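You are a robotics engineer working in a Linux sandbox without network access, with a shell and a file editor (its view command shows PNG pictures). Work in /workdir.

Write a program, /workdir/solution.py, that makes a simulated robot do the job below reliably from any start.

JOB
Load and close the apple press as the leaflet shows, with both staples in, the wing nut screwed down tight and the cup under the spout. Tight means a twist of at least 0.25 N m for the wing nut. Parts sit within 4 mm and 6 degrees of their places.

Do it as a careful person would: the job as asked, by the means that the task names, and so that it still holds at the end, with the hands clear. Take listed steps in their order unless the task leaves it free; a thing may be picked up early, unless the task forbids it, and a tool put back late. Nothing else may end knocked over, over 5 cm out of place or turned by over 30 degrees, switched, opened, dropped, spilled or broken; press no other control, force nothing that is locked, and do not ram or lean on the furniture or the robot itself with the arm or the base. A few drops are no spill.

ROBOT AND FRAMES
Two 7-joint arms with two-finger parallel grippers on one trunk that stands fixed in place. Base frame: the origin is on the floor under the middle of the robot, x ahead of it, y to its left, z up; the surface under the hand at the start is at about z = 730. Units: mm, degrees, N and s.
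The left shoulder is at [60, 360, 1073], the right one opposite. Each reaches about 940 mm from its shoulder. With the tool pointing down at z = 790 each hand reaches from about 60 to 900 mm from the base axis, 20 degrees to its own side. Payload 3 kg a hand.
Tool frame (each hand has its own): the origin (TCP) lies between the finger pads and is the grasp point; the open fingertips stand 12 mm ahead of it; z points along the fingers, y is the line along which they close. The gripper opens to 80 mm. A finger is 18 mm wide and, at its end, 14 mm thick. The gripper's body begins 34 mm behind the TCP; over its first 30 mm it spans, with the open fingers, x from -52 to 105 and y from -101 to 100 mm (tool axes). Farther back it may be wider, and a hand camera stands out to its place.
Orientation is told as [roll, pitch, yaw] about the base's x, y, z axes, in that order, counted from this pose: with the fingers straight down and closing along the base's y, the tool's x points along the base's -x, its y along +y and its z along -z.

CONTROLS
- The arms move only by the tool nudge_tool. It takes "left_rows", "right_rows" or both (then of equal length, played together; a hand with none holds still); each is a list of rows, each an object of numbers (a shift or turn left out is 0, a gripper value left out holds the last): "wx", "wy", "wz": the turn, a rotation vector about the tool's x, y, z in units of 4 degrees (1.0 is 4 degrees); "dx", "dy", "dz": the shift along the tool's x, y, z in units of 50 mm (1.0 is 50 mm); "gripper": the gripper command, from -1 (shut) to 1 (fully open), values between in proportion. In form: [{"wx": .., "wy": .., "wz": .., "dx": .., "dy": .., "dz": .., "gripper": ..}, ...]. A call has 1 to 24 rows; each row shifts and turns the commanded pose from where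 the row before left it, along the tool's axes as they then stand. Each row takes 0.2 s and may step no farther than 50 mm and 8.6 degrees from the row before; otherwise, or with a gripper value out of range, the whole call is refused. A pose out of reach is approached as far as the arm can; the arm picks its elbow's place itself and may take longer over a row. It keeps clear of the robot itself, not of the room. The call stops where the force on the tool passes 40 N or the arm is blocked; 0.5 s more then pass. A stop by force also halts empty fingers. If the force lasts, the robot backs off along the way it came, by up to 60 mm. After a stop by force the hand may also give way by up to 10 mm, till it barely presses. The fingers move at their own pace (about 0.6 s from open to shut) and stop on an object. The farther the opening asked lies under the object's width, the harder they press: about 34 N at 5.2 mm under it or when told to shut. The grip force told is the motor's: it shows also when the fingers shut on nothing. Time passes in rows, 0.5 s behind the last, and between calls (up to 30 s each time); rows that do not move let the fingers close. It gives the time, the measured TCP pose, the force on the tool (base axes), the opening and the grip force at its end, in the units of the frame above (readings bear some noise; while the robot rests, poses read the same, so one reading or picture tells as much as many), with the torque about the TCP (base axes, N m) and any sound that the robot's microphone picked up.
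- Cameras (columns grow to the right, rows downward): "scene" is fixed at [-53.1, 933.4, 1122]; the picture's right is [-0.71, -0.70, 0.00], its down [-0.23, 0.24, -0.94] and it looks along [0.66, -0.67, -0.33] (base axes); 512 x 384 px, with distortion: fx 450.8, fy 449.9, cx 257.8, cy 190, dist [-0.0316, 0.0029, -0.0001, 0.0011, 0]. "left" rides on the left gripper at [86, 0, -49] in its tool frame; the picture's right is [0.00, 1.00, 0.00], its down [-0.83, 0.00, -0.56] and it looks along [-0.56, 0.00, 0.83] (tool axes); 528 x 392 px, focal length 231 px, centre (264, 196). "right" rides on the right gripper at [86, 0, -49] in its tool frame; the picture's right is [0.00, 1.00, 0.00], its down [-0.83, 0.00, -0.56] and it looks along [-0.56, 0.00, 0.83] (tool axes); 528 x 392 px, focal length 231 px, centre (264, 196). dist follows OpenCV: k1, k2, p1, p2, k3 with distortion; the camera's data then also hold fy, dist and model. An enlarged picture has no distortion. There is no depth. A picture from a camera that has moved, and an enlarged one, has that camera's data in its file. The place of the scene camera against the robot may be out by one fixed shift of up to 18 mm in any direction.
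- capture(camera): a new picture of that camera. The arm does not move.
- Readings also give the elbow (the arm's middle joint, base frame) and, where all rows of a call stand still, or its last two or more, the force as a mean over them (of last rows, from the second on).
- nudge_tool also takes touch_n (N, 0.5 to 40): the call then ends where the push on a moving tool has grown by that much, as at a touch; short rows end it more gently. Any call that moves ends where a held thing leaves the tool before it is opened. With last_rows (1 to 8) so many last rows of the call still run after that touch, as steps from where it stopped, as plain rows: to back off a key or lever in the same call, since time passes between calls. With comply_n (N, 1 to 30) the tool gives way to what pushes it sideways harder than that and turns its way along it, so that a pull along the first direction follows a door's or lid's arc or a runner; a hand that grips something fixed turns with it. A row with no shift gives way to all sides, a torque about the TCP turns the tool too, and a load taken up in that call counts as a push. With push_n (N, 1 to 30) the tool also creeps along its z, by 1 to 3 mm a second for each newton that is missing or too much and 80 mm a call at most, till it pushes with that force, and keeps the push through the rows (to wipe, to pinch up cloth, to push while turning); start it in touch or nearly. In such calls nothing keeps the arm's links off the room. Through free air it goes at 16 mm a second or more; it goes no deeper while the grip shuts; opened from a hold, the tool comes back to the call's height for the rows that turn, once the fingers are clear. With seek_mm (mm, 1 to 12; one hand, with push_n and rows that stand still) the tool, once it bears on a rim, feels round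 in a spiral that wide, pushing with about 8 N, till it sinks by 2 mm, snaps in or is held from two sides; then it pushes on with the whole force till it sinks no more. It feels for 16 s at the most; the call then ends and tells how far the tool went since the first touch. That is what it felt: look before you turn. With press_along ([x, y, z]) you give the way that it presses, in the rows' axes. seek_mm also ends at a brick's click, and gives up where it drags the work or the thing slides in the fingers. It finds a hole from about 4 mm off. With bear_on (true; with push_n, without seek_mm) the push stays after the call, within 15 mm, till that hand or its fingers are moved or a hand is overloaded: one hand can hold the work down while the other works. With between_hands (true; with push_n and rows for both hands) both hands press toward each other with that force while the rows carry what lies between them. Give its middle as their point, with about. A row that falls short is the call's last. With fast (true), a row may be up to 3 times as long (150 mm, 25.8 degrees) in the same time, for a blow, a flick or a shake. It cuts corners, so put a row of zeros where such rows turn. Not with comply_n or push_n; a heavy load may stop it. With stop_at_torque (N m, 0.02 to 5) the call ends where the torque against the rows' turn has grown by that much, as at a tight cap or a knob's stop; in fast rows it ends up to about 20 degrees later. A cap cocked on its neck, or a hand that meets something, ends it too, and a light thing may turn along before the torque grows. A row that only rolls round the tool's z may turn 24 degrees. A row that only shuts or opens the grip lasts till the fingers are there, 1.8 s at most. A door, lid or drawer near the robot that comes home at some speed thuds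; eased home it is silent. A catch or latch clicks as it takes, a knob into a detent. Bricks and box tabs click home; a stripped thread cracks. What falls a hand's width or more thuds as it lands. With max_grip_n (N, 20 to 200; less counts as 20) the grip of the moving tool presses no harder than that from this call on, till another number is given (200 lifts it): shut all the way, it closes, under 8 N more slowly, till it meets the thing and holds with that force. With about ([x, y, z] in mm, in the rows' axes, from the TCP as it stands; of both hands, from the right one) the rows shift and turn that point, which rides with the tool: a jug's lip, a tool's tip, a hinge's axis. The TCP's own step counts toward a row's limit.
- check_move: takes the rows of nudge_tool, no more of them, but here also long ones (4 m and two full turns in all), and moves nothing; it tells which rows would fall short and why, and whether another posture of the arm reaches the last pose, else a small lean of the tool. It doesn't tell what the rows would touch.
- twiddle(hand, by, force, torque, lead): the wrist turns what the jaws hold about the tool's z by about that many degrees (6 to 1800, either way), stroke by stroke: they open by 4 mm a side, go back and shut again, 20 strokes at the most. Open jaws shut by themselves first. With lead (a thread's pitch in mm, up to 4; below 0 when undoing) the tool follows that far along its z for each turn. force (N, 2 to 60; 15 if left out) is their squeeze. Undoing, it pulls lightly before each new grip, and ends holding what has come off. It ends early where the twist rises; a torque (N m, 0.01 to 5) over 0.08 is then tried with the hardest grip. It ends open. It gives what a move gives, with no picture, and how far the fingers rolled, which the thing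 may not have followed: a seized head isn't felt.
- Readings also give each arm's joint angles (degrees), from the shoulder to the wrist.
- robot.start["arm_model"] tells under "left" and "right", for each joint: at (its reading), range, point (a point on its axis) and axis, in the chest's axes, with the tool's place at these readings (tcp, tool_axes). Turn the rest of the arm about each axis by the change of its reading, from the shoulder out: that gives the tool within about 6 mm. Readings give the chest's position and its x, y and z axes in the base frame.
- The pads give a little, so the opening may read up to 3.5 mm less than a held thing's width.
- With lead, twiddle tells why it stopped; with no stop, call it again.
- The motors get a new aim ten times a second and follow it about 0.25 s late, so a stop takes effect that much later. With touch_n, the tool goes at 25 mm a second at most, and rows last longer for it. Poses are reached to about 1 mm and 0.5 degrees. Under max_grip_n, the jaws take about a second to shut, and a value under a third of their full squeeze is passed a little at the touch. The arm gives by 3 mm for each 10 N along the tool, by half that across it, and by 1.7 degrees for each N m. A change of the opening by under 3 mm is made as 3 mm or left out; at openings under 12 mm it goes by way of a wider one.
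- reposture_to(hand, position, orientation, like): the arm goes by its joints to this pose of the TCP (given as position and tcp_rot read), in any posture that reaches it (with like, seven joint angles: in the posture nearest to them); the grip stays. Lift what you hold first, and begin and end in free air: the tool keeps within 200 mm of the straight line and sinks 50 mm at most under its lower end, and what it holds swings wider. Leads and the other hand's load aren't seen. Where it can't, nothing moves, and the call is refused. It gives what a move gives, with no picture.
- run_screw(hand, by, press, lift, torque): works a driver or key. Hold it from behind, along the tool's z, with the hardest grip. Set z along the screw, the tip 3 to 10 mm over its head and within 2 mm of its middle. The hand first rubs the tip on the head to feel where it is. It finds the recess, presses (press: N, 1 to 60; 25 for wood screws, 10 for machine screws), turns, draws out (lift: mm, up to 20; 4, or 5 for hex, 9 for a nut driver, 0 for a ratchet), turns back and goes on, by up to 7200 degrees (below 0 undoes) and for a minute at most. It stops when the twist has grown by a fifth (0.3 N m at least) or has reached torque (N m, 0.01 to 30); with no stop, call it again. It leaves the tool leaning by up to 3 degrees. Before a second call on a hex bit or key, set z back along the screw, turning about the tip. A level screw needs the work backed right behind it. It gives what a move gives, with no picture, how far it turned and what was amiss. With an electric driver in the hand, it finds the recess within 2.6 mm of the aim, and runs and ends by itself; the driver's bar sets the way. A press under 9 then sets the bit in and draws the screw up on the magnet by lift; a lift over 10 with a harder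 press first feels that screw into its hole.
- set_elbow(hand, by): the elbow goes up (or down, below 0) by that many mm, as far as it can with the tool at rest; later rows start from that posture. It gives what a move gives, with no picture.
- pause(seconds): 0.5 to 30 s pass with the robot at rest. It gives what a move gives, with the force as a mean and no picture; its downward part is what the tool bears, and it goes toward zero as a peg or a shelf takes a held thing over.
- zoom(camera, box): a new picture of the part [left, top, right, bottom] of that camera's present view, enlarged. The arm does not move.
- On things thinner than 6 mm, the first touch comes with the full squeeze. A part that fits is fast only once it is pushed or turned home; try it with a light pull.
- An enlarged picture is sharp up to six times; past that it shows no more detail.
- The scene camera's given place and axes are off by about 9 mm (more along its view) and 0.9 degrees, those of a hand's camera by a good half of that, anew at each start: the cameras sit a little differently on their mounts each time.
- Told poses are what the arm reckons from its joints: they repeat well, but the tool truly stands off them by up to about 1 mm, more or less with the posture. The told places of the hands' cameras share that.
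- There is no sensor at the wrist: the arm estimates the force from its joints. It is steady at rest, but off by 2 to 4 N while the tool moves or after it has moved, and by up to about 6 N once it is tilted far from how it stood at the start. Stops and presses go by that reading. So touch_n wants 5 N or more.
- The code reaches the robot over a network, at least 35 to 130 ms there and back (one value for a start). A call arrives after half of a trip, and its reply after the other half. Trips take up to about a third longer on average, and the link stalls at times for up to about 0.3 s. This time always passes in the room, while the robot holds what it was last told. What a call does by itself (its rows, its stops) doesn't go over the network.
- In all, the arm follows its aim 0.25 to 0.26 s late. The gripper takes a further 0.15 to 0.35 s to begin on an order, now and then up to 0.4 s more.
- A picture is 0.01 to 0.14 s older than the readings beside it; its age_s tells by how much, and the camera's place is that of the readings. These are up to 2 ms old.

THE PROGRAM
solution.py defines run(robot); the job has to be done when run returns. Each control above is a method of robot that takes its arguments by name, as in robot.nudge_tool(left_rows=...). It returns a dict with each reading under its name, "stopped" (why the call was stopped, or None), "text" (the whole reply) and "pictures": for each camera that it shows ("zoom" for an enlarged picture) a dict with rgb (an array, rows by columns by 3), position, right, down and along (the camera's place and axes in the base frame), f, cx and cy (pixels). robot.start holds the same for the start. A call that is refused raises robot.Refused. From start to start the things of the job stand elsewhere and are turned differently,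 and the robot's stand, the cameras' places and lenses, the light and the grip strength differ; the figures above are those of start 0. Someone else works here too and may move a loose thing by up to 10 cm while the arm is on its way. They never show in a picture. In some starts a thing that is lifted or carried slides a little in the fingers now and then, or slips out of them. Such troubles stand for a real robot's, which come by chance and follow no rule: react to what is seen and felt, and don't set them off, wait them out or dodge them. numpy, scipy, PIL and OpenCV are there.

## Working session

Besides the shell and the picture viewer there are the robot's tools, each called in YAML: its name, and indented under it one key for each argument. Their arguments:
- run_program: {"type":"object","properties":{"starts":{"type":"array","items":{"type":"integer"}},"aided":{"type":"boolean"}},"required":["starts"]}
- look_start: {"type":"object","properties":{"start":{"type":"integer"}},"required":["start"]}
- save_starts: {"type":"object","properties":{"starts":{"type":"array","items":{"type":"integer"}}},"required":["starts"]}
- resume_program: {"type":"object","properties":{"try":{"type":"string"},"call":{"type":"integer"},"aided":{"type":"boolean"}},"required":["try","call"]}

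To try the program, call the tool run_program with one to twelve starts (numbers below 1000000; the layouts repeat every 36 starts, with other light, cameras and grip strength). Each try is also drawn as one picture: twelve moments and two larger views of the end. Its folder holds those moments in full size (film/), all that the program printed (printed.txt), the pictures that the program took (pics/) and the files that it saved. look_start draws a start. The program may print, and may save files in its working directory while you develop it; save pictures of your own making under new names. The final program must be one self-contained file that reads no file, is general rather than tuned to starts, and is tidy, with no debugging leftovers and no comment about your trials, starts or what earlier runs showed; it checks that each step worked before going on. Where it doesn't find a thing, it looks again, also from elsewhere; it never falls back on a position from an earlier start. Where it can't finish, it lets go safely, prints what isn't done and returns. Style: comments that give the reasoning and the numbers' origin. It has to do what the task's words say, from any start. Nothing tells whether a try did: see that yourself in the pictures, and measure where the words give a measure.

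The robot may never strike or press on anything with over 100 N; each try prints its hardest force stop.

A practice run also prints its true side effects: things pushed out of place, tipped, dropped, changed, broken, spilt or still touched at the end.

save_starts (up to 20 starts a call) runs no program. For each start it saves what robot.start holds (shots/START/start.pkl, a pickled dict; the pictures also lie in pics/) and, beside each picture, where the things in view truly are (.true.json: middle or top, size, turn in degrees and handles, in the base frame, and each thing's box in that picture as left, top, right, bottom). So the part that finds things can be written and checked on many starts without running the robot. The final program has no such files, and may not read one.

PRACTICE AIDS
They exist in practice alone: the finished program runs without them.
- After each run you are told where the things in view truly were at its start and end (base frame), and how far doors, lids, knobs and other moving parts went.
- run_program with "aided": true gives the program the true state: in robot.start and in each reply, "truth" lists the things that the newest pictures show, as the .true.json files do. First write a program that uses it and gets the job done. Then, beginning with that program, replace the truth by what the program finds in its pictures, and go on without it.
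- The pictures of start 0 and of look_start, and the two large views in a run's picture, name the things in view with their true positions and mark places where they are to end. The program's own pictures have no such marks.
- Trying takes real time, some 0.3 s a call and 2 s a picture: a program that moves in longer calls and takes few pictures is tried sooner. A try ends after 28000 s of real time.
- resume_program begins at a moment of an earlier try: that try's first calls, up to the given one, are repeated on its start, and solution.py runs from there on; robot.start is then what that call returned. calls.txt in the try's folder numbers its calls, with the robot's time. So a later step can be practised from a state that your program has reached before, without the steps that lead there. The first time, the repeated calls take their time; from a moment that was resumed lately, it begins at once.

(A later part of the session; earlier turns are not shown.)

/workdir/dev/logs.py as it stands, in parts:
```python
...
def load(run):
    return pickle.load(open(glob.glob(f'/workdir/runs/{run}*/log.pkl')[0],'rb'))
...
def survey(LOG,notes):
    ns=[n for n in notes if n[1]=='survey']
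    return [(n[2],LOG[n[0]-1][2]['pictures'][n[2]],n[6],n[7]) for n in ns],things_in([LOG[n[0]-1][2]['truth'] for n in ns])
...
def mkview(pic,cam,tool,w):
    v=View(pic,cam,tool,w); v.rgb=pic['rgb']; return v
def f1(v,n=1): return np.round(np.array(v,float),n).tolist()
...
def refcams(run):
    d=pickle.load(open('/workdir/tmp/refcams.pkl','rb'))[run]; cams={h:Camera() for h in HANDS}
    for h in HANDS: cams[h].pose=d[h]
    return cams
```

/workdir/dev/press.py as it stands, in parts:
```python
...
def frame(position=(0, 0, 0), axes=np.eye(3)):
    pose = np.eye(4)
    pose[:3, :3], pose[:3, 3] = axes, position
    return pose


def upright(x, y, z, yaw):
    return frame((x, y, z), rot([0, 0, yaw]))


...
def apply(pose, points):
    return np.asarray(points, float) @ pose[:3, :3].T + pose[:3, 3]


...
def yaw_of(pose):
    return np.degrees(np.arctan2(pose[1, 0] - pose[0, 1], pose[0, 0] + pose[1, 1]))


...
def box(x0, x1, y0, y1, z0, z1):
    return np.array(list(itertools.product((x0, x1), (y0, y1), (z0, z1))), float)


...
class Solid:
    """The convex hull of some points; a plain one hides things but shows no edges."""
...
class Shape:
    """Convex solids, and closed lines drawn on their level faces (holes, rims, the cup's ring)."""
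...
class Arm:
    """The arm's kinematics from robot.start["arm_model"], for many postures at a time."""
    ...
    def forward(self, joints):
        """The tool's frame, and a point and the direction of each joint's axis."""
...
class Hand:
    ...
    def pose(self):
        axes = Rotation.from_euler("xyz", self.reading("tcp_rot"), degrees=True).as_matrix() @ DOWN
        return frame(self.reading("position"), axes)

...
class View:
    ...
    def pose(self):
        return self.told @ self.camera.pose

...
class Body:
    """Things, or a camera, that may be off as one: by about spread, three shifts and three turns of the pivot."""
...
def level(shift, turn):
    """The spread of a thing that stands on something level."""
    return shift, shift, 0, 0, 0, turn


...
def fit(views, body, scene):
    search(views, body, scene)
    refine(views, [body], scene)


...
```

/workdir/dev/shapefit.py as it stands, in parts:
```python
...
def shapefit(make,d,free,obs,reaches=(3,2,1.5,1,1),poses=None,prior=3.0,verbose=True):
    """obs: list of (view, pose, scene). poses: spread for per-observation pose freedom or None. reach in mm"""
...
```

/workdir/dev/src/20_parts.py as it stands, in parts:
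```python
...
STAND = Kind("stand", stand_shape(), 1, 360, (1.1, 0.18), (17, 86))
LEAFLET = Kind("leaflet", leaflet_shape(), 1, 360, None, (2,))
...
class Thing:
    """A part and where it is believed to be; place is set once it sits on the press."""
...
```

View /workdir/tmp/a.png

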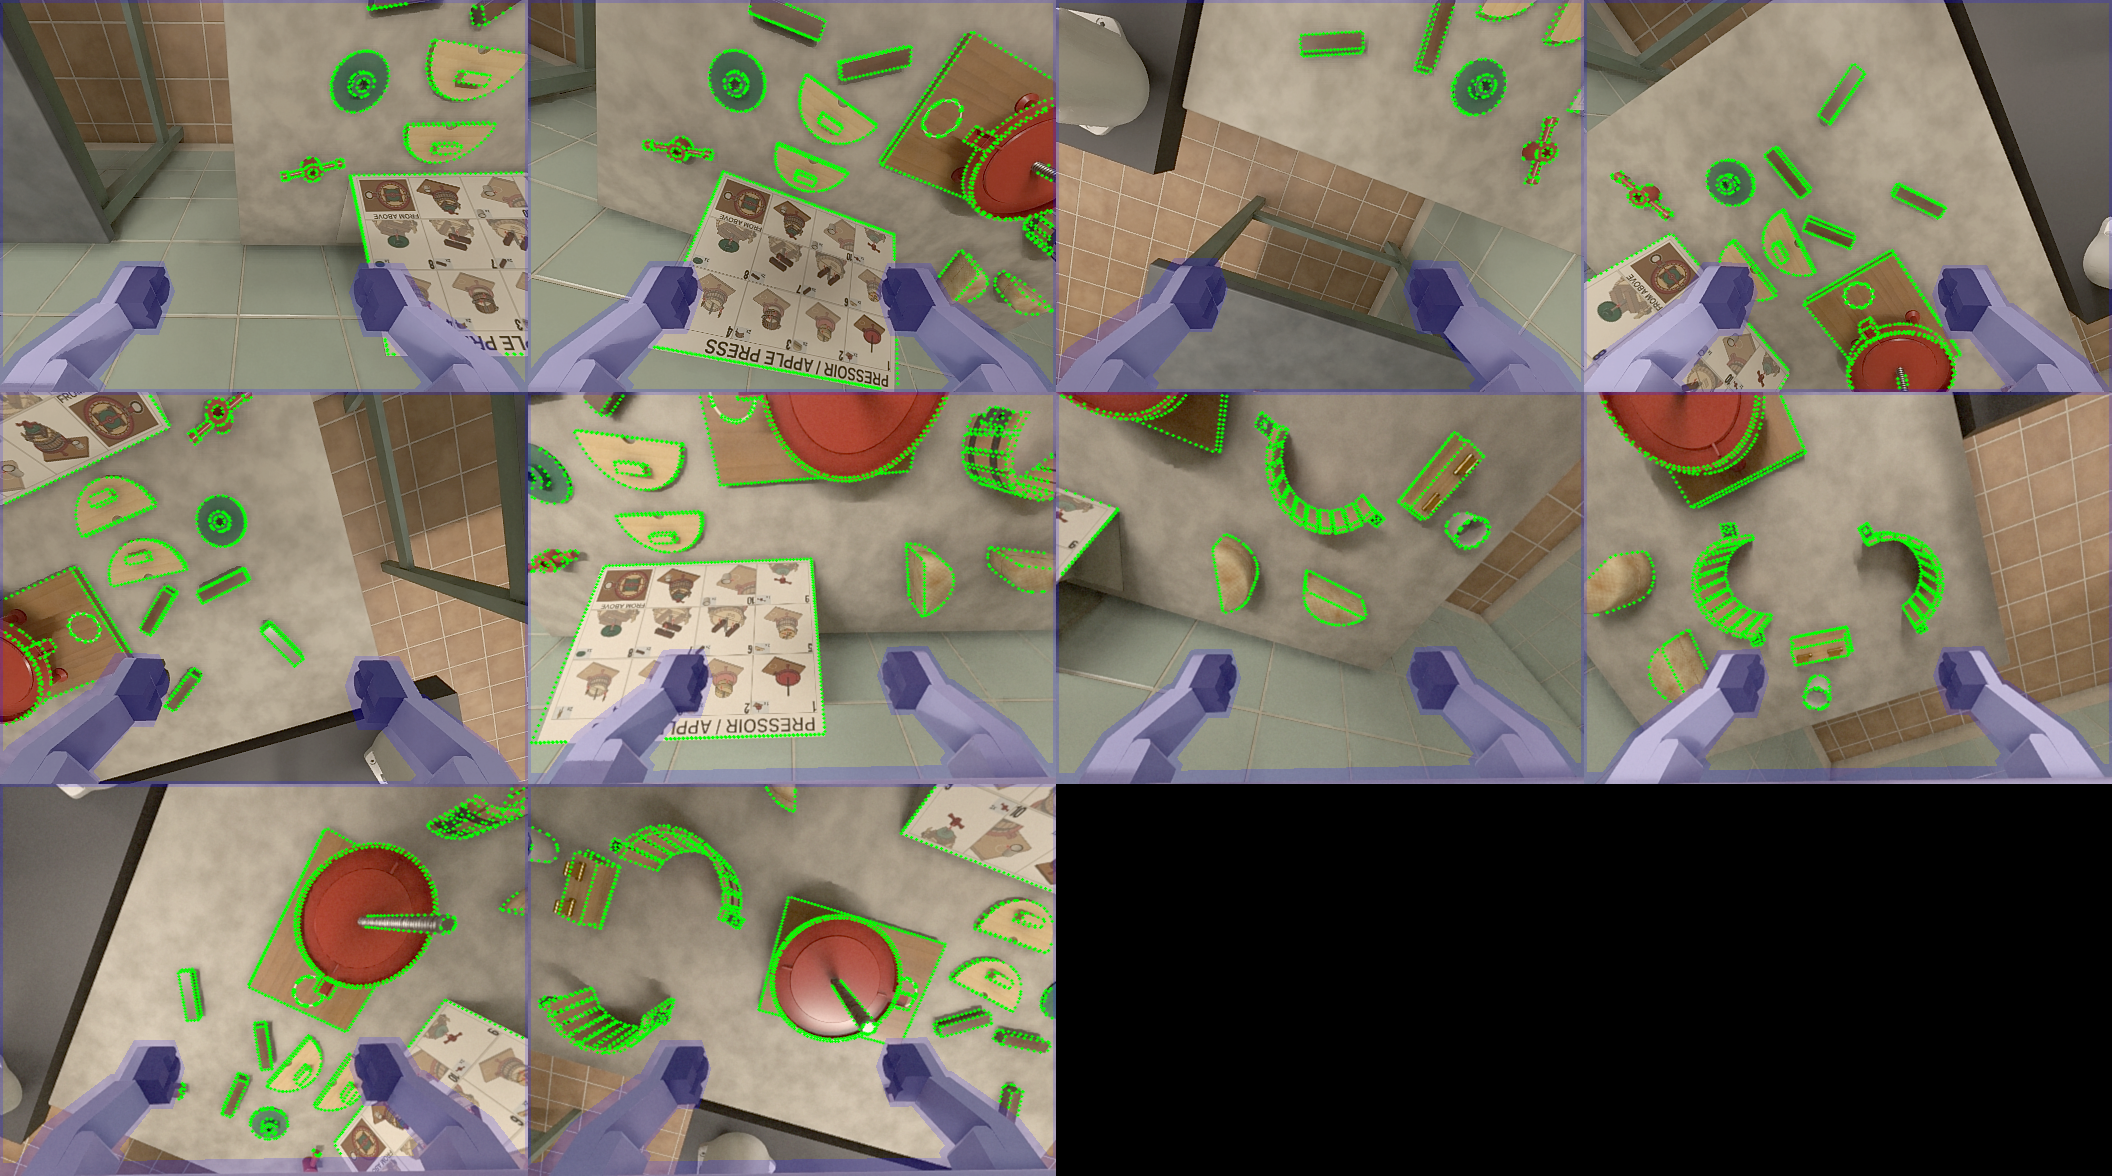

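```bash
cd /workdir; cat > tmp/q3.py <<'E'
import sys; sys.path.insert(0,'dev')
from shapefit import *
st=pickle.load(open('shots/9/start.pkl','rb')); arm=Arm(st,'left')
print(f1(arm.points)); print(f1(arm.axes,2)); print(f1(arm.tool[:3,3]))
LOG,notes=load('018_start45'); th=survey(LOG,notes)[1]; stand=[t for t in th if t.kind is STAND][0]
for t,a,r in LOG[-6:]:
    if t=='nudge_tool':
        q=np.array([r['left_joint angles']]); T,P,A=arm.forward(q); top=apply(stand.pose,[0,0,248])
        print(r['stopped'],r['left_position'],f1(T[0,:3,3]),r['left_wrist_force'],r['left_tcp_rot']); 
        for k in (3,4,5,6): print('  ',k,f1(P[0,k]),f1(A[0,k],2))
        d=top-P[0,5]; print('top',f1(top),'along forearm',f1(d@A[0,4]),'side',f1(d@A[0,5]),'other',f1(d@np.cross(A[0,4],A[0,5])))
def make(d): return Shape([Solid(np.vstack([box(-d['w'],d['w'],-88,-87,0,0),box(-d['w'],d['w'],d['y'],d['y']+1,d['z'],d['z'])]))])
obs=[]
for run,y in (('018_start45',-49),('018_start48',-99),('018_start42',-99),('018_start43',-148)):
    LOG,notes=load(run); cams=refcams(run); pics,th=survey(LOG,notes); V=[mkview(p,cams[h],T,w) for h,p,T,w in pics]
    t=Thing(LEAFLET,upright(913,y,730,-90)@frame(-LEAFLET.shape.middle*[1,1,0])); fit(V,Body([t],level(5,1)),th); print(f1(t.pose[:3,3]),f1(yaw_of(t.pose)))
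    obs+=[(v,t.pose,th) for v in V]
shapefit(make,dict(w=210,y=50,z=266),['w','y','z'],obs,(8,8,6,6,4,4,3,3,2,2),poses=(2,2,0,0,0,.3),prior=10)
E
python3 tmp/q3.py
```

```text
[[59.7, 359.8, 1073.0], [59.7, 359.8, 1073.0], [-5.5, 378.8, 1381.6], [68.6, 346.8, 1399.2], [399.8, 210.8, 1237.8], [399.8, 210.8, 1237.8], [481.6, 177.9, 1131.0]]
[[0.0, 0.0, -1.0], [0.28, 0.96, 0.0], [0.21, -0.06, -0.98], [0.39, 0.92, 0.03], [-0.75, 0.3, 0.59], [0.37, 0.93, -0.0], [-0.0, 0.0, 1.0]]
[481.7, 177.8, 1031.0]
None [765.4, -15.2, 759.1] [765.0, -15.6, 759.2] [-0.7, -0.6, -0.1] [0.1, 19.9, 176.3]
   3 [350.0, 224.4, 1136.3] [0.44, 0.89, -0.12]
   4 [639.2, 54.2, 932.1] [-0.61, 0.39, 0.69]
   5 [639.2, 54.2, 932.1] [0.7, 0.68, 0.24]
   6 [730.9, -13.2, 853.2] [-0.34, 0.02, 0.94]
top [622.6, 279.0, 978.0] along forearm 130.1 side 151.1 other 114.6
None [765.6, -15.1, 798.7] [765.5, -14.4, 799.1] [-0.3, -1.2, -1.7] [0.1, 19.9, 176.3]
   3 [343.1, 226.3, 1165.0] [0.45, 0.89, -0.1]
   4 [638.0, 53.3, 971.6] [-0.63, 0.4, 0.66]
   5 [638.0, 53.3, 971.6] [0.68, 0.7, 0.23]
   6 [731.5, -12.2, 893.1] [-0.34, 0.02, 0.94]
top [622.6, 279.0, 978.0] along forearm 104.4 side 148.2 other 135.5
stopped in row 16 (left hand): the arm was blocked (forearm on something outside); the commanded pose is now the measured one [806.5, 188.7, 817.3] [806.2, 188.0, 817.4] [1.6, -0.8, 3.0] [0.8, 21.0, 178.5]
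   3 [354.3, 327.1, 1209.9] [0.18, 0.97, -0.14]
   4 [662.1, 238.2, 982.6] [-0.64, 0.22, 0.73]
   5 [662.1, 238.2, 982.6] [0.49, 0.86, 0.17]
   6 [770.4, 190.3, 910.7] [-0.36, 0.02, 0.93]
top [622.6, 279.0, 978.0] along forearm 31.1 side 14.7 other 45.5
[913.1, -49.4, 730.0] -89.8
[912.9, -100.8, 730.0] -90.0
[913.2, -99.4, 730.0] -89.8
[913.7, -149.4, 730.0] -90.0
{'w': 211.53, 'y': 58.11, 'z': 258.34} sd [0.27, 0.9, 0.36] res 0.236 support 0.88 32
```

```bash
cd /workdir && ls -la dev dev/src tmp | head -120 && wc -l dev/src/*.py
```

```text
dev:
total 124
drwxr-xr-x 3 agent agent  4096 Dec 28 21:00 .
drwxr-xr-x 9 agent agent  4096 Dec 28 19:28 ..
-rwxr-xr-x 1 agent agent   127 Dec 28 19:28 build.sh
-rw-r--r-- 1 agent agent  1344 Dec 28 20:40 e1.py
-rw-r--r-- 1 agent agent  4188 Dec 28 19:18 geo.py
-rw-r--r-- 1 agent agent   885 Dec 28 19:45 lay.py
-rw-r--r-- 1 agent agent  2629 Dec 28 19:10 lib0.py
-rw-r--r-- 1 agent agent  2643 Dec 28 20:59 logs.py
-rw-r--r-- 1 agent agent  5552 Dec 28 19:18 meas.py
-rw-r--r-- 1 agent agent  8291 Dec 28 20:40 phys.py
-rw-r--r-- 1 agent agent 58160 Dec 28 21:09 press.py
-rw-r--r-- 1 agent agent  2312 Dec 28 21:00 shapefit.py
drwxr-xr-x 2 agent agent  4096 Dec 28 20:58 src

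dev/src:
total 76
drwxr-xr-x 2 agent agent  4096 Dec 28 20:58 .
drwxr-xr-x 3 agent agent  4096 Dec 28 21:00 ..
-rw-r--r-- 1 agent agent  7249 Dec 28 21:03 10_geometry.py
-rw-r--r-- 1 agent agent 12611 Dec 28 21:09 20_parts.py
-rw-r--r-- 1 agent agent 17849 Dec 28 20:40 30_planning.py
-rw-r--r-- 1 agent agent  3688 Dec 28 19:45 40_hands.py
-rw-r--r-- 1 agent agent 16763 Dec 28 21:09 50_vision.py

tmp:
total 92448
drwxr-xr-x 2 agent agent     4096 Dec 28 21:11 .
drwxr-xr-x 9 agent agent     4096 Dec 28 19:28 ..
-rw-r--r-- 1 agent agent  3153792 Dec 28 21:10 a.png
-rw-r--r-- 1 agent agent  4055045 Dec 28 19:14 b.png
-rw-r--r-- 1 agent agent     2175 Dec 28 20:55 col.py
-rw-r--r-- 1 agent agent 58998341 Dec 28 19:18 f1.pkl
-rw-r--r-- 1 agent agent     1641 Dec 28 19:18 f1.py
-rw-r--r-- 1 agent agent      856 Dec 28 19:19 f2.py
-rw-r--r-- 1 agent agent    87915 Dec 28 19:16 layouts.pkl
-rw-r--r-- 1 agent agent  3596382 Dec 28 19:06 m0.png
-rw-r--r-- 1 agent agent  2385829 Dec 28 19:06 m12.png
-rw-r--r-- 1 agent agent      706 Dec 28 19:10 mo.py
-rw-r--r-- 1 agent agent      977 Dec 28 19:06 mont.py
-rw-r--r-- 1 agent agent     1455 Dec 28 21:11 o1
-rw-r--r-- 1 agent agent     3723 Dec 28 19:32 o1.txt
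-rw-r--r-- 1 agent agent     3788 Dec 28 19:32 o2.txt
-rw-r--r-- 1 agent agent     1952 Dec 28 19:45 p1.py
-rw-r--r-- 1 agent agent     3747 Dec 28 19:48 pa.txt
-rw-r--r-- 1 agent agent     3919 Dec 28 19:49 pb.txt
-rw-r--r-- 1 agent agent      610 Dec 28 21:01 q.py
-rw-r--r-- 1 agent agent      903 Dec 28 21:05 q2.py
-rw-r--r-- 1 agent agent     1398 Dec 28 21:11 q3.py
-rw-r--r-- 1 agent agent     2869 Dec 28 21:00 refcams.pkl
-rw-r--r-- 1 agent agent      438 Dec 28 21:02 shape_bag.pkl
-rw-r--r-- 1 agent agent  2445032 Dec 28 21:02 shape_bag.png
-rw-r--r-- 1 agent agent      439 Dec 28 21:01 shape_basket half.pkl
-rw-r--r-- 1 agent agent  2601708 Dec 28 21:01 shape_basket half.png
-rw-r--r-- 1 agent agent      171 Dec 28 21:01 shape_block.pkl
-rw-r--r-- 1 agent agent  2412635 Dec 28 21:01 shape_block.png
-rw-r--r-- 1 agent agent      267 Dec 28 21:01 shape_board.pkl
-rw-r--r-- 1 agent agent  2323728 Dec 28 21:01 shape_board.png
-rw-r--r-- 1 agent agent      196 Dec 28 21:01 shape_cup.pkl
-rw-r--r-- 1 agent agent  2563823 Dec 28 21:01 shape_cup.png
-rw-r--r-- 1 agent agent      483 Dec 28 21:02 shape_stand.pkl
-rw-r--r-- 1 agent agent  2668100 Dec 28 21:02 shape_stand.png
-rw-r--r-- 1 agent agent      243 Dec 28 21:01 shape_staple holder.pkl
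-rw-r--r-- 1 agent agent  2303000 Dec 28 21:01 shape_staple holder.png
-rw-r--r-- 1 agent agent      366 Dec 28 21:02 shape_staple.pkl
-rw-r--r-- 1 agent agent  2448145 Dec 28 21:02 shape_staple.png
-rw-r--r-- 1 agent agent      217 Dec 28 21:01 shape_thrust plate.pkl
-rw-r--r-- 1 agent agent  2433471 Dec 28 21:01 shape_thrust plate.png
-rw-r--r-- 1 agent agent     1154 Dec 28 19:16 stat.py
-rw-r--r-- 1 agent agent     3817 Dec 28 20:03 state.py
-rw-r--r-- 1 agent agent      812 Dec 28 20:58 v1.py
-rw-r--r-- 1 agent agent     1717 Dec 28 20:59 v2.py
-rw-r--r-- 1 agent agent      552 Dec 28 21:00 v3.py
-rw-r--r-- 1 agent agent     1113 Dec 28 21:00 v4.py
-rw-r--r-- 1 agent agent     3856 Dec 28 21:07 v5.py
-rw-r--r-- 1 agent agent     1722 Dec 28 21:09 v6.py
-rw-r--r-- 1 agent agent      656 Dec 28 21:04 v7.py
-rw-r--r-- 1 agent agent     9635 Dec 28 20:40 x.py
  186 dev/src/10_geometry.py
  260 dev/src/20_parts.py
  342 dev/src/30_planning.py
   94 dev/src/40_hands.py
  325 dev/src/50_vision.py
 1207 total
```

```bash
cd /workdir && cat dev/src/10_geometry.py dev/src/20_parts.py
```

```text
"""Loads and closes the apple press with two arms, guided by the hand cameras.

The parts are found in a survey of the table and measured by fitting solid models to
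the edges in the pictures. A planner picks hand and grip for each part; the screw
stands high above most places, so the hand mostly has to lean. A part that no grip
takes straight to its place is put down on a free spot first. Each part is looked at
before the grip, in the hand, and in its place. Units: mm, degrees, N.
"""
import itertools
from dataclasses import dataclass, replace

import cv2
import numpy as np
from numpy.linalg import inv, norm
from scipy.spatial import ConvexHull
from scipy.spatial.transform import Rotation

HANDS = ("left", "right")
TABLE = 730.0  # height of the table, from the task


class Trouble(Exception):
    """A step did not work; the text tells what was seen or felt."""


# ---------------------------------------------------------------- frames and solids

def rot(vector):
    return Rotation.from_rotvec(vector, degrees=True).as_matrix()


def rotvec(matrix):
    return Rotation.from_matrix(matrix).as_rotvec(degrees=True)


def frame(position=(0, 0, 0), axes=np.eye(3)):
    pose = np.eye(4)
    pose[:3, :3], pose[:3, 3] = axes, position
    return pose


def upright(x, y, z, yaw):
    return frame((x, y, z), rot([0, 0, yaw]))


def twist(step):
    """The frame for three shifts and three turns."""
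    return frame(step[:3], rot(step[3:6]))


def apply(pose, points):
    return np.asarray(points, float) @ pose[:3, :3].T + pose[:3, 3]


def shifted(pose, x=0.0, y=0.0, z=0.0):
    return frame((x, y, z)) @ pose


def at_height(pose, z):
    return shifted(pose, z=z - pose[2, 3])


def yaw_of(pose):
    return np.degrees(np.arctan2(pose[1, 0] - pose[0, 1], pose[0, 0] + pose[1, 1]))


def tilt_of(pose):
    return np.degrees(np.arccos(np.clip(pose[2, 2], -1, 1)))


def wrap(angle, period=360.0):
    return (angle + period / 2) % period - period / 2


def between(start, end, share):
    turn = rot(share * rotvec(end[:3, :3] @ start[:3, :3].T))
    return frame(start[:3, 3] + share * (end[:3, 3] - start[:3, 3]), turn @ start[:3, :3])


def apart(first, second):
    """Distance and angle between two frames."""
    return norm(first[:3, 3] - second[:3, 3]), norm(rotvec(first[:3, :3].T @ second[:3, :3]))


def box(x0, x1, y0, y1, z0, z1):
    return np.array(list(itertools.product((x0, x1), (y0, y1), (z0, z1))), float)


def arc(radius, z, first, last, count, x=0.0, y=0.0):
    angle = np.radians(np.linspace(first, last, count))
    return np.c_[x + radius * np.cos(angle), y + radius * np.sin(angle), np.full(count, float(z))]


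def circle(radius, z, x=0.0, y=0.0, count=36):
    return arc(radius, z, 0, 360 - 360 / count, count, x, y)


def lathe(profile, x=0.0, y=0.0, count=36):
    return np.vstack([circle(radius, z, x, y, count) for radius, z in profile])


def segment(radius, chord, z, count=19):
    """The outline of the part of a disc that lies beyond y = chord."""
    first = np.degrees(np.arcsin(chord / radius))
    return arc(radius, z, first, 180 - first, count)


class Solid:
    """The convex hull of some points; a plain one hides things but shows no edges."""

    def __init__(self, points, plain=False):
        hull = ConvexHull(points)
        faces = hull.equations
        self.corners = hull.points[hull.vertices]
        self.triangles = hull.points[hull.simplices]
        self.planes = faces[np.unique(np.round(faces, 4), axis=0, return_index=True)[1]]
        self.middle = self.corners.mean(0)
        self.radius = norm(self.corners - self.middle, axis=1).max()
        edges = [[*hull.points[np.delete(hull.simplices[i], k)], faces[i, :3], faces[j, :3]]
                 for i in range(len(faces)) for k, j in enumerate(hull.neighbors[i])
                 if j > i and faces[i, :3] @ faces[j, :3] < 0.99999 and not plain]
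        self.edges = np.array(edges).reshape(-1, 4, 3)  # two ends, two face normals

    def surface(self, gap):
        """Points all over the solid, about gap apart."""
        points = []
        for a, b, c in self.triangles:
            count = int(np.ceil(max(norm(a - b), norm(b - c), norm(c - a)) / gap)) * 2
            i, j = np.tril_indices(count + 1)
            points.append(a + np.outer(i, b - a) / count + np.outer(j, c - b) / count)
        points = np.vstack([self.corners] + points)
        keep = np.unique(np.round(points / gap), axis=0, return_index=True)[1]
        return points[np.union1d(keep, np.arange(len(self.corners)))]


class Shape:
    """Convex solids, and closed lines drawn on their level faces (holes, rims, the cup's ring)."""

    def __init__(self, solids, lines=()):
        self.solids = solids
        self.corners = np.vstack([solid.corners for solid in solids])
        self.middle = (self.corners.min(0) + self.corners.max(0)) / 2
        self.radius = norm(self.corners - self.middle, axis=1).max()
        drawn = [np.stack([line, np.roll(line, 1, 0), 0 * line + [0, 0, 1], 0 * line], 1) for line in lines]
        self.edges = np.vstack([solid.edges for solid in solids] + drawn)

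    def surface(self, gap):
        return np.vstack([solid.surface(gap) for solid in self.solids])

    def hides(self, eye, points, swell=-0.15):
        """Which points lie behind the shape, grown by swell, as seen from the eye."""
        hidden = np.zeros(len(points), bool)
        length = norm(points - eye, axis=1)
        rays = (points - eye) / length[:, None]
        for solid in self.solids:
            middle = solid.middle - eye
            near = np.flatnonzero(~hidden & (middle @ middle - (rays @ middle) ** 2 < (solid.radius + 5) ** 2))
            if len(near):
                slope = rays[near] @ solid.planes[:, :3].T + 1e-12
                reach = (swell - solid.planes[:, :3] @ eye - solid.planes[:, 3]) / slope
                enters = np.where(slope < 0, reach, 0).max(1)
                leaves = np.where(slope > 0, reach, np.inf).min(1)
                hidden[near] = enters < np.minimum(leaves, length[near] - 0.4)
        return hidden

    def outline(self, eye, gap):
        """Points on the silhouette and the creases in sight, with their directions.

        They are gap radians apart as seen from the eye, or more where that gives over 600.
        """
        a, b, first, second = self.edges.transpose(1, 0, 2)
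        front, back = ((eye - a) * first).sum(1) > 0, ((eye - a) * second).sum(1) > 0
        shown = (front != back) | (front & ((first * second).sum(1) < 0.7))
        a, b = a[shown], b[shown]
        length = norm(np.cross(a - eye, b - eye), axis=1) / (((a + b) / 2 - eye) ** 2).sum(1)
        ends = np.cumsum(length)
        along = np.arange(gap / 2, ends[-1], max(gap, ends[-1] / 600))
        k = np.searchsorted(ends, along)
        points = b[k] - (b - a)[k] * ((ends[k] - along) / length[k])[:, None]
        seen = ~self.hides(eye, points)
        return points[seen], ((b - a) / norm(b - a, axis=1)[:, None])[k[seen]]

    def holds(self, points, swell):
        """Which points lie in the shape, grown by swell."""
        return np.any([(points @ solid.planes[:, :3].T + solid.planes[:, 3]).max(-1) < swell
                       for solid in self.solids], 0)

# ---------------------------------------------------------------- the parts
# Sizes are measured in enlarged pictures of the parts. Each frame lies on the part's
# foot; for half-round parts in the middle of the full circle, the part towards +y.
# The stand's frame lies on the table under the screw, x towards the spout.

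BASE_TOP, TRAY_FLOOR, DISC_TOP, SCREW_TOP = 18.0, 76.0, 80.0, 248.0
BAG_HEIGHT, BASKET_HEIGHT, LUG_TOP = 74.0, 88.0, 74.0
BOARD_THICKNESS, BLOCK_HEIGHT, PLATE_HEIGHT = 12.0, 22.0, 20.0
STAVE_PITCH, HOLE_X, HOLE_Y, RING_X = 16.15, 95.0, 12.0, 146.4
PRONG, HOLDER_TOP, HOLDER_SEAT = 30.0, 34.0, 31.0


def stand_shape():
    return Shape([Solid(box(-109.2, 189.4, -109.4, 109.4, 0, BASE_TOP - 0.6)),
                  Solid(lathe([(103, 72), (103, 89.8)], count=48)),
                  Solid(box(102, 129, -12, 12, 70.4, 89.8)),
                  Solid(lathe([(7.9, DISC_TOP), (7.9, SCREW_TOP - 2.5), (6, SCREW_TOP - 0.5)], count=20))],
                 [circle(28.2, BASE_TOP, RING_X), circle(31.3, BASE_TOP, RING_X), circle(98.9, 90, count=48)])


def bag_shape():
    profile = [(67, 17, 0), (71, 15, 6), (71.6, 14.8, 20), (71.4, 15, 66), (68.3, 16.1, 71), (64.7, 16.8, BAG_HEIGHT)]
    return Shape([Solid(np.vstack([segment(*ring) for ring in profile]))])


def basket_shape():
    staves = [Solid(apply(upright(0, 0, 0, 90 + k * STAVE_PITCH), box(75.3, 83, -8.6, 8.6, 0, BASKET_HEIGHT - 0.2)))
              for k in range(-5, 6)]
    lugs = [Solid(box(83, 103.8, 4.1, 19.7, 58, LUG_TOP) * [side, 1, 1]) for side in (1, -1)]
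    return Shape(staves + lugs, [circle(3.5, LUG_TOP + 0.2, side * HOLE_X, HOLE_Y, 16) for side in (1, -1)])


def staple_shape():
    prongs = [Solid(lathe([(1.1, 0), (2.4, 5), (2.4, PRONG + 1)], y=side * 11.6, count=12)) for side in (1, -1)]
    return Shape(prongs + [Solid(box(-3.5, 3.5, -15.6, 15.6, PRONG + 0.9, PRONG + 6)),
                           Solid(box(-1.9, 1.9, -10.7, 10.7, PRONG + 6, PRONG + 30))])


def holder_shape():
    return Shape([Solid(box(-18, 18, -55, 55, 0, HOLDER_TOP - 0.5)), Solid(box(-28, 28, -60, 60, 0, 2.5))])


def board_shape():
    plank = np.vstack([segment(73.8, 2.2, z) for z in (0, BOARD_THICKNESS - 0.4)])
    return Shape([Solid(plank), Solid(box(-19.6, 19.6, 34.4, 48.5, BOARD_THICKNESS - 0.4, 27.2))])


def block_shape():
    return Shape([Solid(box(-11.7, 11.7, -49.5, 49.5, 0, BLOCK_HEIGHT - 0.4))])


def plate_shape():
    return Shape([Solid(lathe([(44.1, 0), (44.1, 5.6)])), Solid(lathe([(17, 5.6), (17, PLATE_HEIGHT)]))],
                 [circle(8.8, PLATE_HEIGHT + 0.2)])


def nut_shape():
    wings = [Solid(lathe([(radius, side * a), (radius, side * b)], count=16)[:, [2, 0, 1]] + [0, 0, 18])
             for side in (1, -1) for radius, a, b in ((5.6, 17, 45), (8.4, 45, 58))]
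    return Shape([Solid(lathe([(18, 0), (18, 30)]))] + wings, [circle(8, 30.2)])


def cup_shape():
    return Shape([Solid(lathe([(22.9, 0), (27.1, 44.5)]))], [circle(23.9, 44.7)])


def leaflet_shape():
    # An A3 card that leans back on a prop; x runs along its lower edge, y backwards.
    return Shape([Solid(np.vstack([box(-210, 210, -88, -86, 0, 0), box(-210, 210, 50, 52, 266, 266)])),
                  Solid(np.vstack([box(-200, 200, -80, 88, 0, 0), box(-200, 200, 51, 52, 255, 255)]), plain=True)])


# ---------------------------------------------------------------- the gripper and its grips

DOWN = np.diag([-1.0, 1.0, -1.0])  # the tool's axes at roll = pitch = yaw = 0
CAMERA = frame((86, 0, -49), Rotation.from_matrix([[0, -0.827, -0.562], [1, 0, 0], [0, -0.562, 0.827]]).as_matrix())

# Tool frame; from the task's figures and from pictures taken by the other hand.
# A finger's y counts from its pad.
FINGER = Shape([Solid(box(-8.6, 8.6, 0, 9.5, -6, 9.6)), Solid(box(-8.6, 8.6, 9.6, 14.5, -6, 9.6)),
                Solid(np.vstack([box(-8.6, 8.6, 8.4, 15.9, -6, -6), box(-11, 11, 17.5, 25, -23.4, -23.4)])),
                Solid(box(-11, 11, 12.5, 25, -40, -23.4), plain=True)])
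HOUSING = Shape([Solid(np.vstack([box(-19, 19, -102, 101, -35, -35), box(-25, 25, -104, 101, -112, -112)])),
                 Solid(box(-52, -28, -17, 17, -77, -40)),
                 Solid(box(74, 108, -14, 14, -70, -33)),
                 Solid(np.vstack([box(74, 80, -5, 5, -68, -56), box(22, 28, -5, 5, -108, -96)])),
                 Solid(lathe([(46, -105), (46, -260)], count=12)),
                 Solid(box(-40, 40, -90, -40, -152, -108))])
FINGER_POINTS = np.vstack([FINGER.surface(4), Solid(box(-9, 9, 0, 14, 9, 12)).surface(4)])  # it touches 12 mm ahead
HOUSING_POINTS = HOUSING.surface(9)


def finger_points(opening):
    one = FINGER_POINTS + [0, opening / 2, 0]
    return np.vstack([one, one * [1, -1, 1]])


def tool_axes(heading, lean, roll=0.0):
    """The hand leans towards the heading, the camera on its upper side; below 0 away from it."""
    return rot([0, 0, heading]) @ rot([roll, 0, 0]) @ rot([0, lean, 0]) @ DOWN


class Grip:
    """A way to hold a part: the tool's frame in the part's. Low cost means a surer hold.

    A grip that is rolled or skewed against the part's faces reaches farther. The part
    then turns to lie flat on the pads (seated), so such a grip is not exact.
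    """

    def __init__(self, x, y, tip, heading, lean, width, cost=0.0, roll=0.0, skew=0.0, exact=True):
        # tip is the height of the fingers' lowest corner: 12 mm ahead of the TCP, 9 mm aside.
        depth = 12 * np.cos(np.radians(lean)) + 9 * abs(np.sin(np.radians(lean)))
        self.tool = frame((x, y, tip + depth), tool_axes(heading + skew, lean, roll))
        self.seated = frame((x, y, tip + depth), tool_axes(heading, lean))
        self.width, self.lean, self.roll = width, lean, roll
        self.exact = exact and not roll and not skew
        self.cost = cost + abs(lean) / 60 + abs(roll) / 5 + abs(skew) / 12


def bag_grips():
    # Across the bag. At the press the inner finger has to pass the screw, hence off the middle.
    for x, heading, lean in itertools.product((0, 26, -26), (0, 180), (0, 15, -15, 25, -25, 35, 45)):
        back = np.sqrt(72 ** 2 - max(abs(x) - 9, 0) ** 2)
        yield Grip(x, (15 + back) / 2, 46 + max(lean - 30, 0) / 4, heading, lean, back - 15, abs(x) / 40)
    for heading, lean, side in itertools.product((0, 180), (0, 25, 45), (1, -1)):
        for roll, skew in ((12, 0), (0, 30), (12, 30), (-12, 30), (20, 30), (-20, 30)):
            yield Grip(0, 43.5, 46 + max(lean - 30, 0) / 4, heading, lean, 57, 0, side * roll, side * skew)


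def basket_grips():
    # On the top of one stave; the middle ones carry the half in balance.
    for k, flip, lean in itertools.product(range(-4, 5), (0, 180), (0, -25, 25, 45, 52)):
        x, y, _ = apply(upright(0, 0, 0, k * STAVE_PITCH), [0, 79.2, 0])
        yield Grip(x, y, BASKET_HEIGHT - (17 if lean > 40 else 20), k * STAVE_PITCH + flip, lean, 9, 0.15 * k * k)


def staple_grips():
    # By the tab's narrow sides the gripper's long body passes beside the screw.
    for x, heading, lean in itertools.product((2, -2), (0, 180), (0, -15, 20, 40)):
        yield Grip(x, 0, PRONG + 11, heading, lean, 22)
    for heading, lean in itertools.product((90, -90), (0, -25, 25, 45)):
        yield Grip(0, 0, PRONG + 11, heading, lean, 5, 1.0)


def board_grips():
    # By the handle, lengthwise or across.
    for flip, lean in itertools.product((0, 180), (0, -20, 20, -35, 35, 45)):
        yield Grip(0, 41.4, BOARD_THICKNESS + 2, 90 + flip, lean, 39.5)
        for x in (0, 10, -10):
            yield Grip(x, 41.4, BOARD_THICKNESS + 2, flip, lean, 14.5, 0.2 + abs(x) / 40)


def block_grips():
    for y, heading, lean in itertools.product((0, 14, -14, 26, -26), (90, -90), (0, -20, 20, -35, 35, 45)):
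        yield Grip(0, y, 3, heading, lean, 24, abs(y) / 40)


def plate_grips():
    for heading, lean in itertools.product(range(0, 360, 30), (0, -20, 20, 35)):
        yield Grip(0, 0, 7.5, heading, lean, 34)


def nut_grips():
    # By the hub; the wings pass out between the fingers up to 40 degrees askew.
    for flip, askew, tip in itertools.product((0, 180), (0, 20, -20, 40, -40), (9, 18)):
        for lean, roll in ((0, 0), (-25, 0), (25, 0), (0, 15), (0, -15)):
            yield Grip(0, 0, tip, flip + askew, lean, 36, abs(askew) / 50 + (tip - 9) / 20, roll, exact=not lean)


def cup_grips():
    # A high grip, a little off the middle, keeps even an upright hand clear of the spout.
    for heading in range(0, 360, 30):
        for lean in (0, -15, -28, 20, 40, 58):
            yield Grip(0, 0, 19, heading, lean, 52.5)
        for lean in (0, -10):
            yield Grip(*rot([0, 0, heading])[:2, 0] * -5, 33, heading, lean, 54, 0.8)


class Kind:
    """A sort of part.

    period is the turn after which it looks the same, 0 if it is round. tint is its colour
    against the table's (see tints_of), and levels are the heights at which its section is telling.
    """

    def __init__(self, name, shape, count, period, tint, levels, grips=()):
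        self.name, self.shape, self.count, self.period = name, shape, count, period
        self.tint, self.levels = tint, levels
        self.choices = list(itertools.product(HANDS, grips))
        self.points = shape.surface(9)


FINGERTIP = Kind("finger", FINGER, 2, 360, None, ())
STAND = Kind("stand", stand_shape(), 1, 360, (1.1, 0.18), (17, 86))
LEAFLET = Kind("leaflet", leaflet_shape(), 1, 360, None, (2,))
HOLDER = Kind("staple holder", holder_shape(), 1, 180, (0.23, 0.38), (33,))
BAG = Kind("bag", bag_shape(), 2, 360, (0.12, 0.26), (25, 62), bag_grips())
BASKET = Kind("basket half", basket_shape(), 2, 360, (0.25, 0.25), (40, 86), basket_grips())
STAPLE = Kind("staple", staple_shape(), 2, 180, (0.25, 0.6), (), staple_grips())
BOARD = Kind("board", board_shape(), 2, 360, (0.15, 0.29), (11,), board_grips())
BLOCK = Kind("block", block_shape(), 4, 180, (0.25, 0.15), (21,), block_grips())
PLATE = Kind("thrust plate", plate_shape(), 1, 0, (-0.55, 0.13), (5,), plate_grips())
NUT = Kind("wing nut", nut_shape(), 1, 180, (0.9, 0.08), (18,), nut_grips())
CUP = Kind("cup", cup_shape(), 1, 0, (-0.02, -0.07), (43,), cup_grips())


class Thing:
    """A part and where it is believed to be; place is set once it sits on the press."""

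    def __init__(self, kind, pose):
        self.kind, self.pose, self.place = kind, pose, None

    def middle(self):
        return apply(self.pose, self.kind.shape.middle)

    def hides(self, eye, points):
        """Which points lie behind the thing, or within 1 mm of that."""
        hidden = np.zeros(len(points), bool)
        rays, middle = points - eye, self.middle() - eye
        near = norm(np.cross(rays, middle), axis=1) < (self.kind.shape.radius + 1) * norm(rays, axis=1)
        if near.any():
            own = inv(self.pose)
            hidden[near] = self.kind.shape.hides(apply(own, eye), apply(own, points[near]), 1.0)
        return hidden


class Place:
    """Where a part goes, in the stand's frame.

    It comes in level from the offset entry, at the height rise above the place, and
    then sinks. fall is how far it may be let drop where the fingers find no room.
    """

    def __init__(self, kind, pose, entry=(0, 0), rise=20.0, fall=0.0, period=None):
        self.kind, self.pose, self.entry, self.rise, self.fall = kind, pose, entry, rise, fall
        self.period = kind.period if period is None else period

    def poses(self):
        return [self.pose @ upright(0, 0, 0, yaw) for yaw in range(0, 360, self.period or 30)]


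def leaflet_steps():
    """The leaflet's steps 2 to 10; x and y are scaled off its view from above."""
    boards = DISC_TOP + BAG_HEIGHT
    lower = boards + BOARD_THICKNESS
    upper = lower + BLOCK_HEIGHT
    plate = upper + BLOCK_HEIGHT
    sides = (1, -1)
    return [[Place(BAG, upright(0, 0, DISC_TOP, 90 - 90 * s), (0, 45 * s), 25) for s in sides],
            [Place(BASKET, upright(0, 0, TRAY_FLOOR, 90 - 90 * s), (0, 60 * s), 30, fall=14) for s in sides],
            [Place(STAPLE, upright(HOLE_X * s, 0, TRAY_FLOOR + LUG_TOP - PRONG, 0), (15 * s, 0), PRONG + 8)
             for s in sides],
            [Place(BOARD, upright(0, 0, boards, 90 - 90 * s), (0, 40 * s), 42) for s in sides],
            [Place(BLOCK, upright(40 * s, 0, lower, 0), (20 * s, 0), 28) for s in sides],
            [Place(BLOCK, upright(0, 30 * s, upper, 90), (0, 25 * s), 15) for s in sides],
            [Place(PLATE, upright(0, 0, plate, 0), rise=SCREW_TOP - plate + 8)],
            [Place(NUT, upright(0, 0, SCREW_TOP - 6, 0), rise=14, period=0)],
            [Place(CUP, upright(RING_X, 0, BASE_TOP, 0), (30, 0), 4)]]
```

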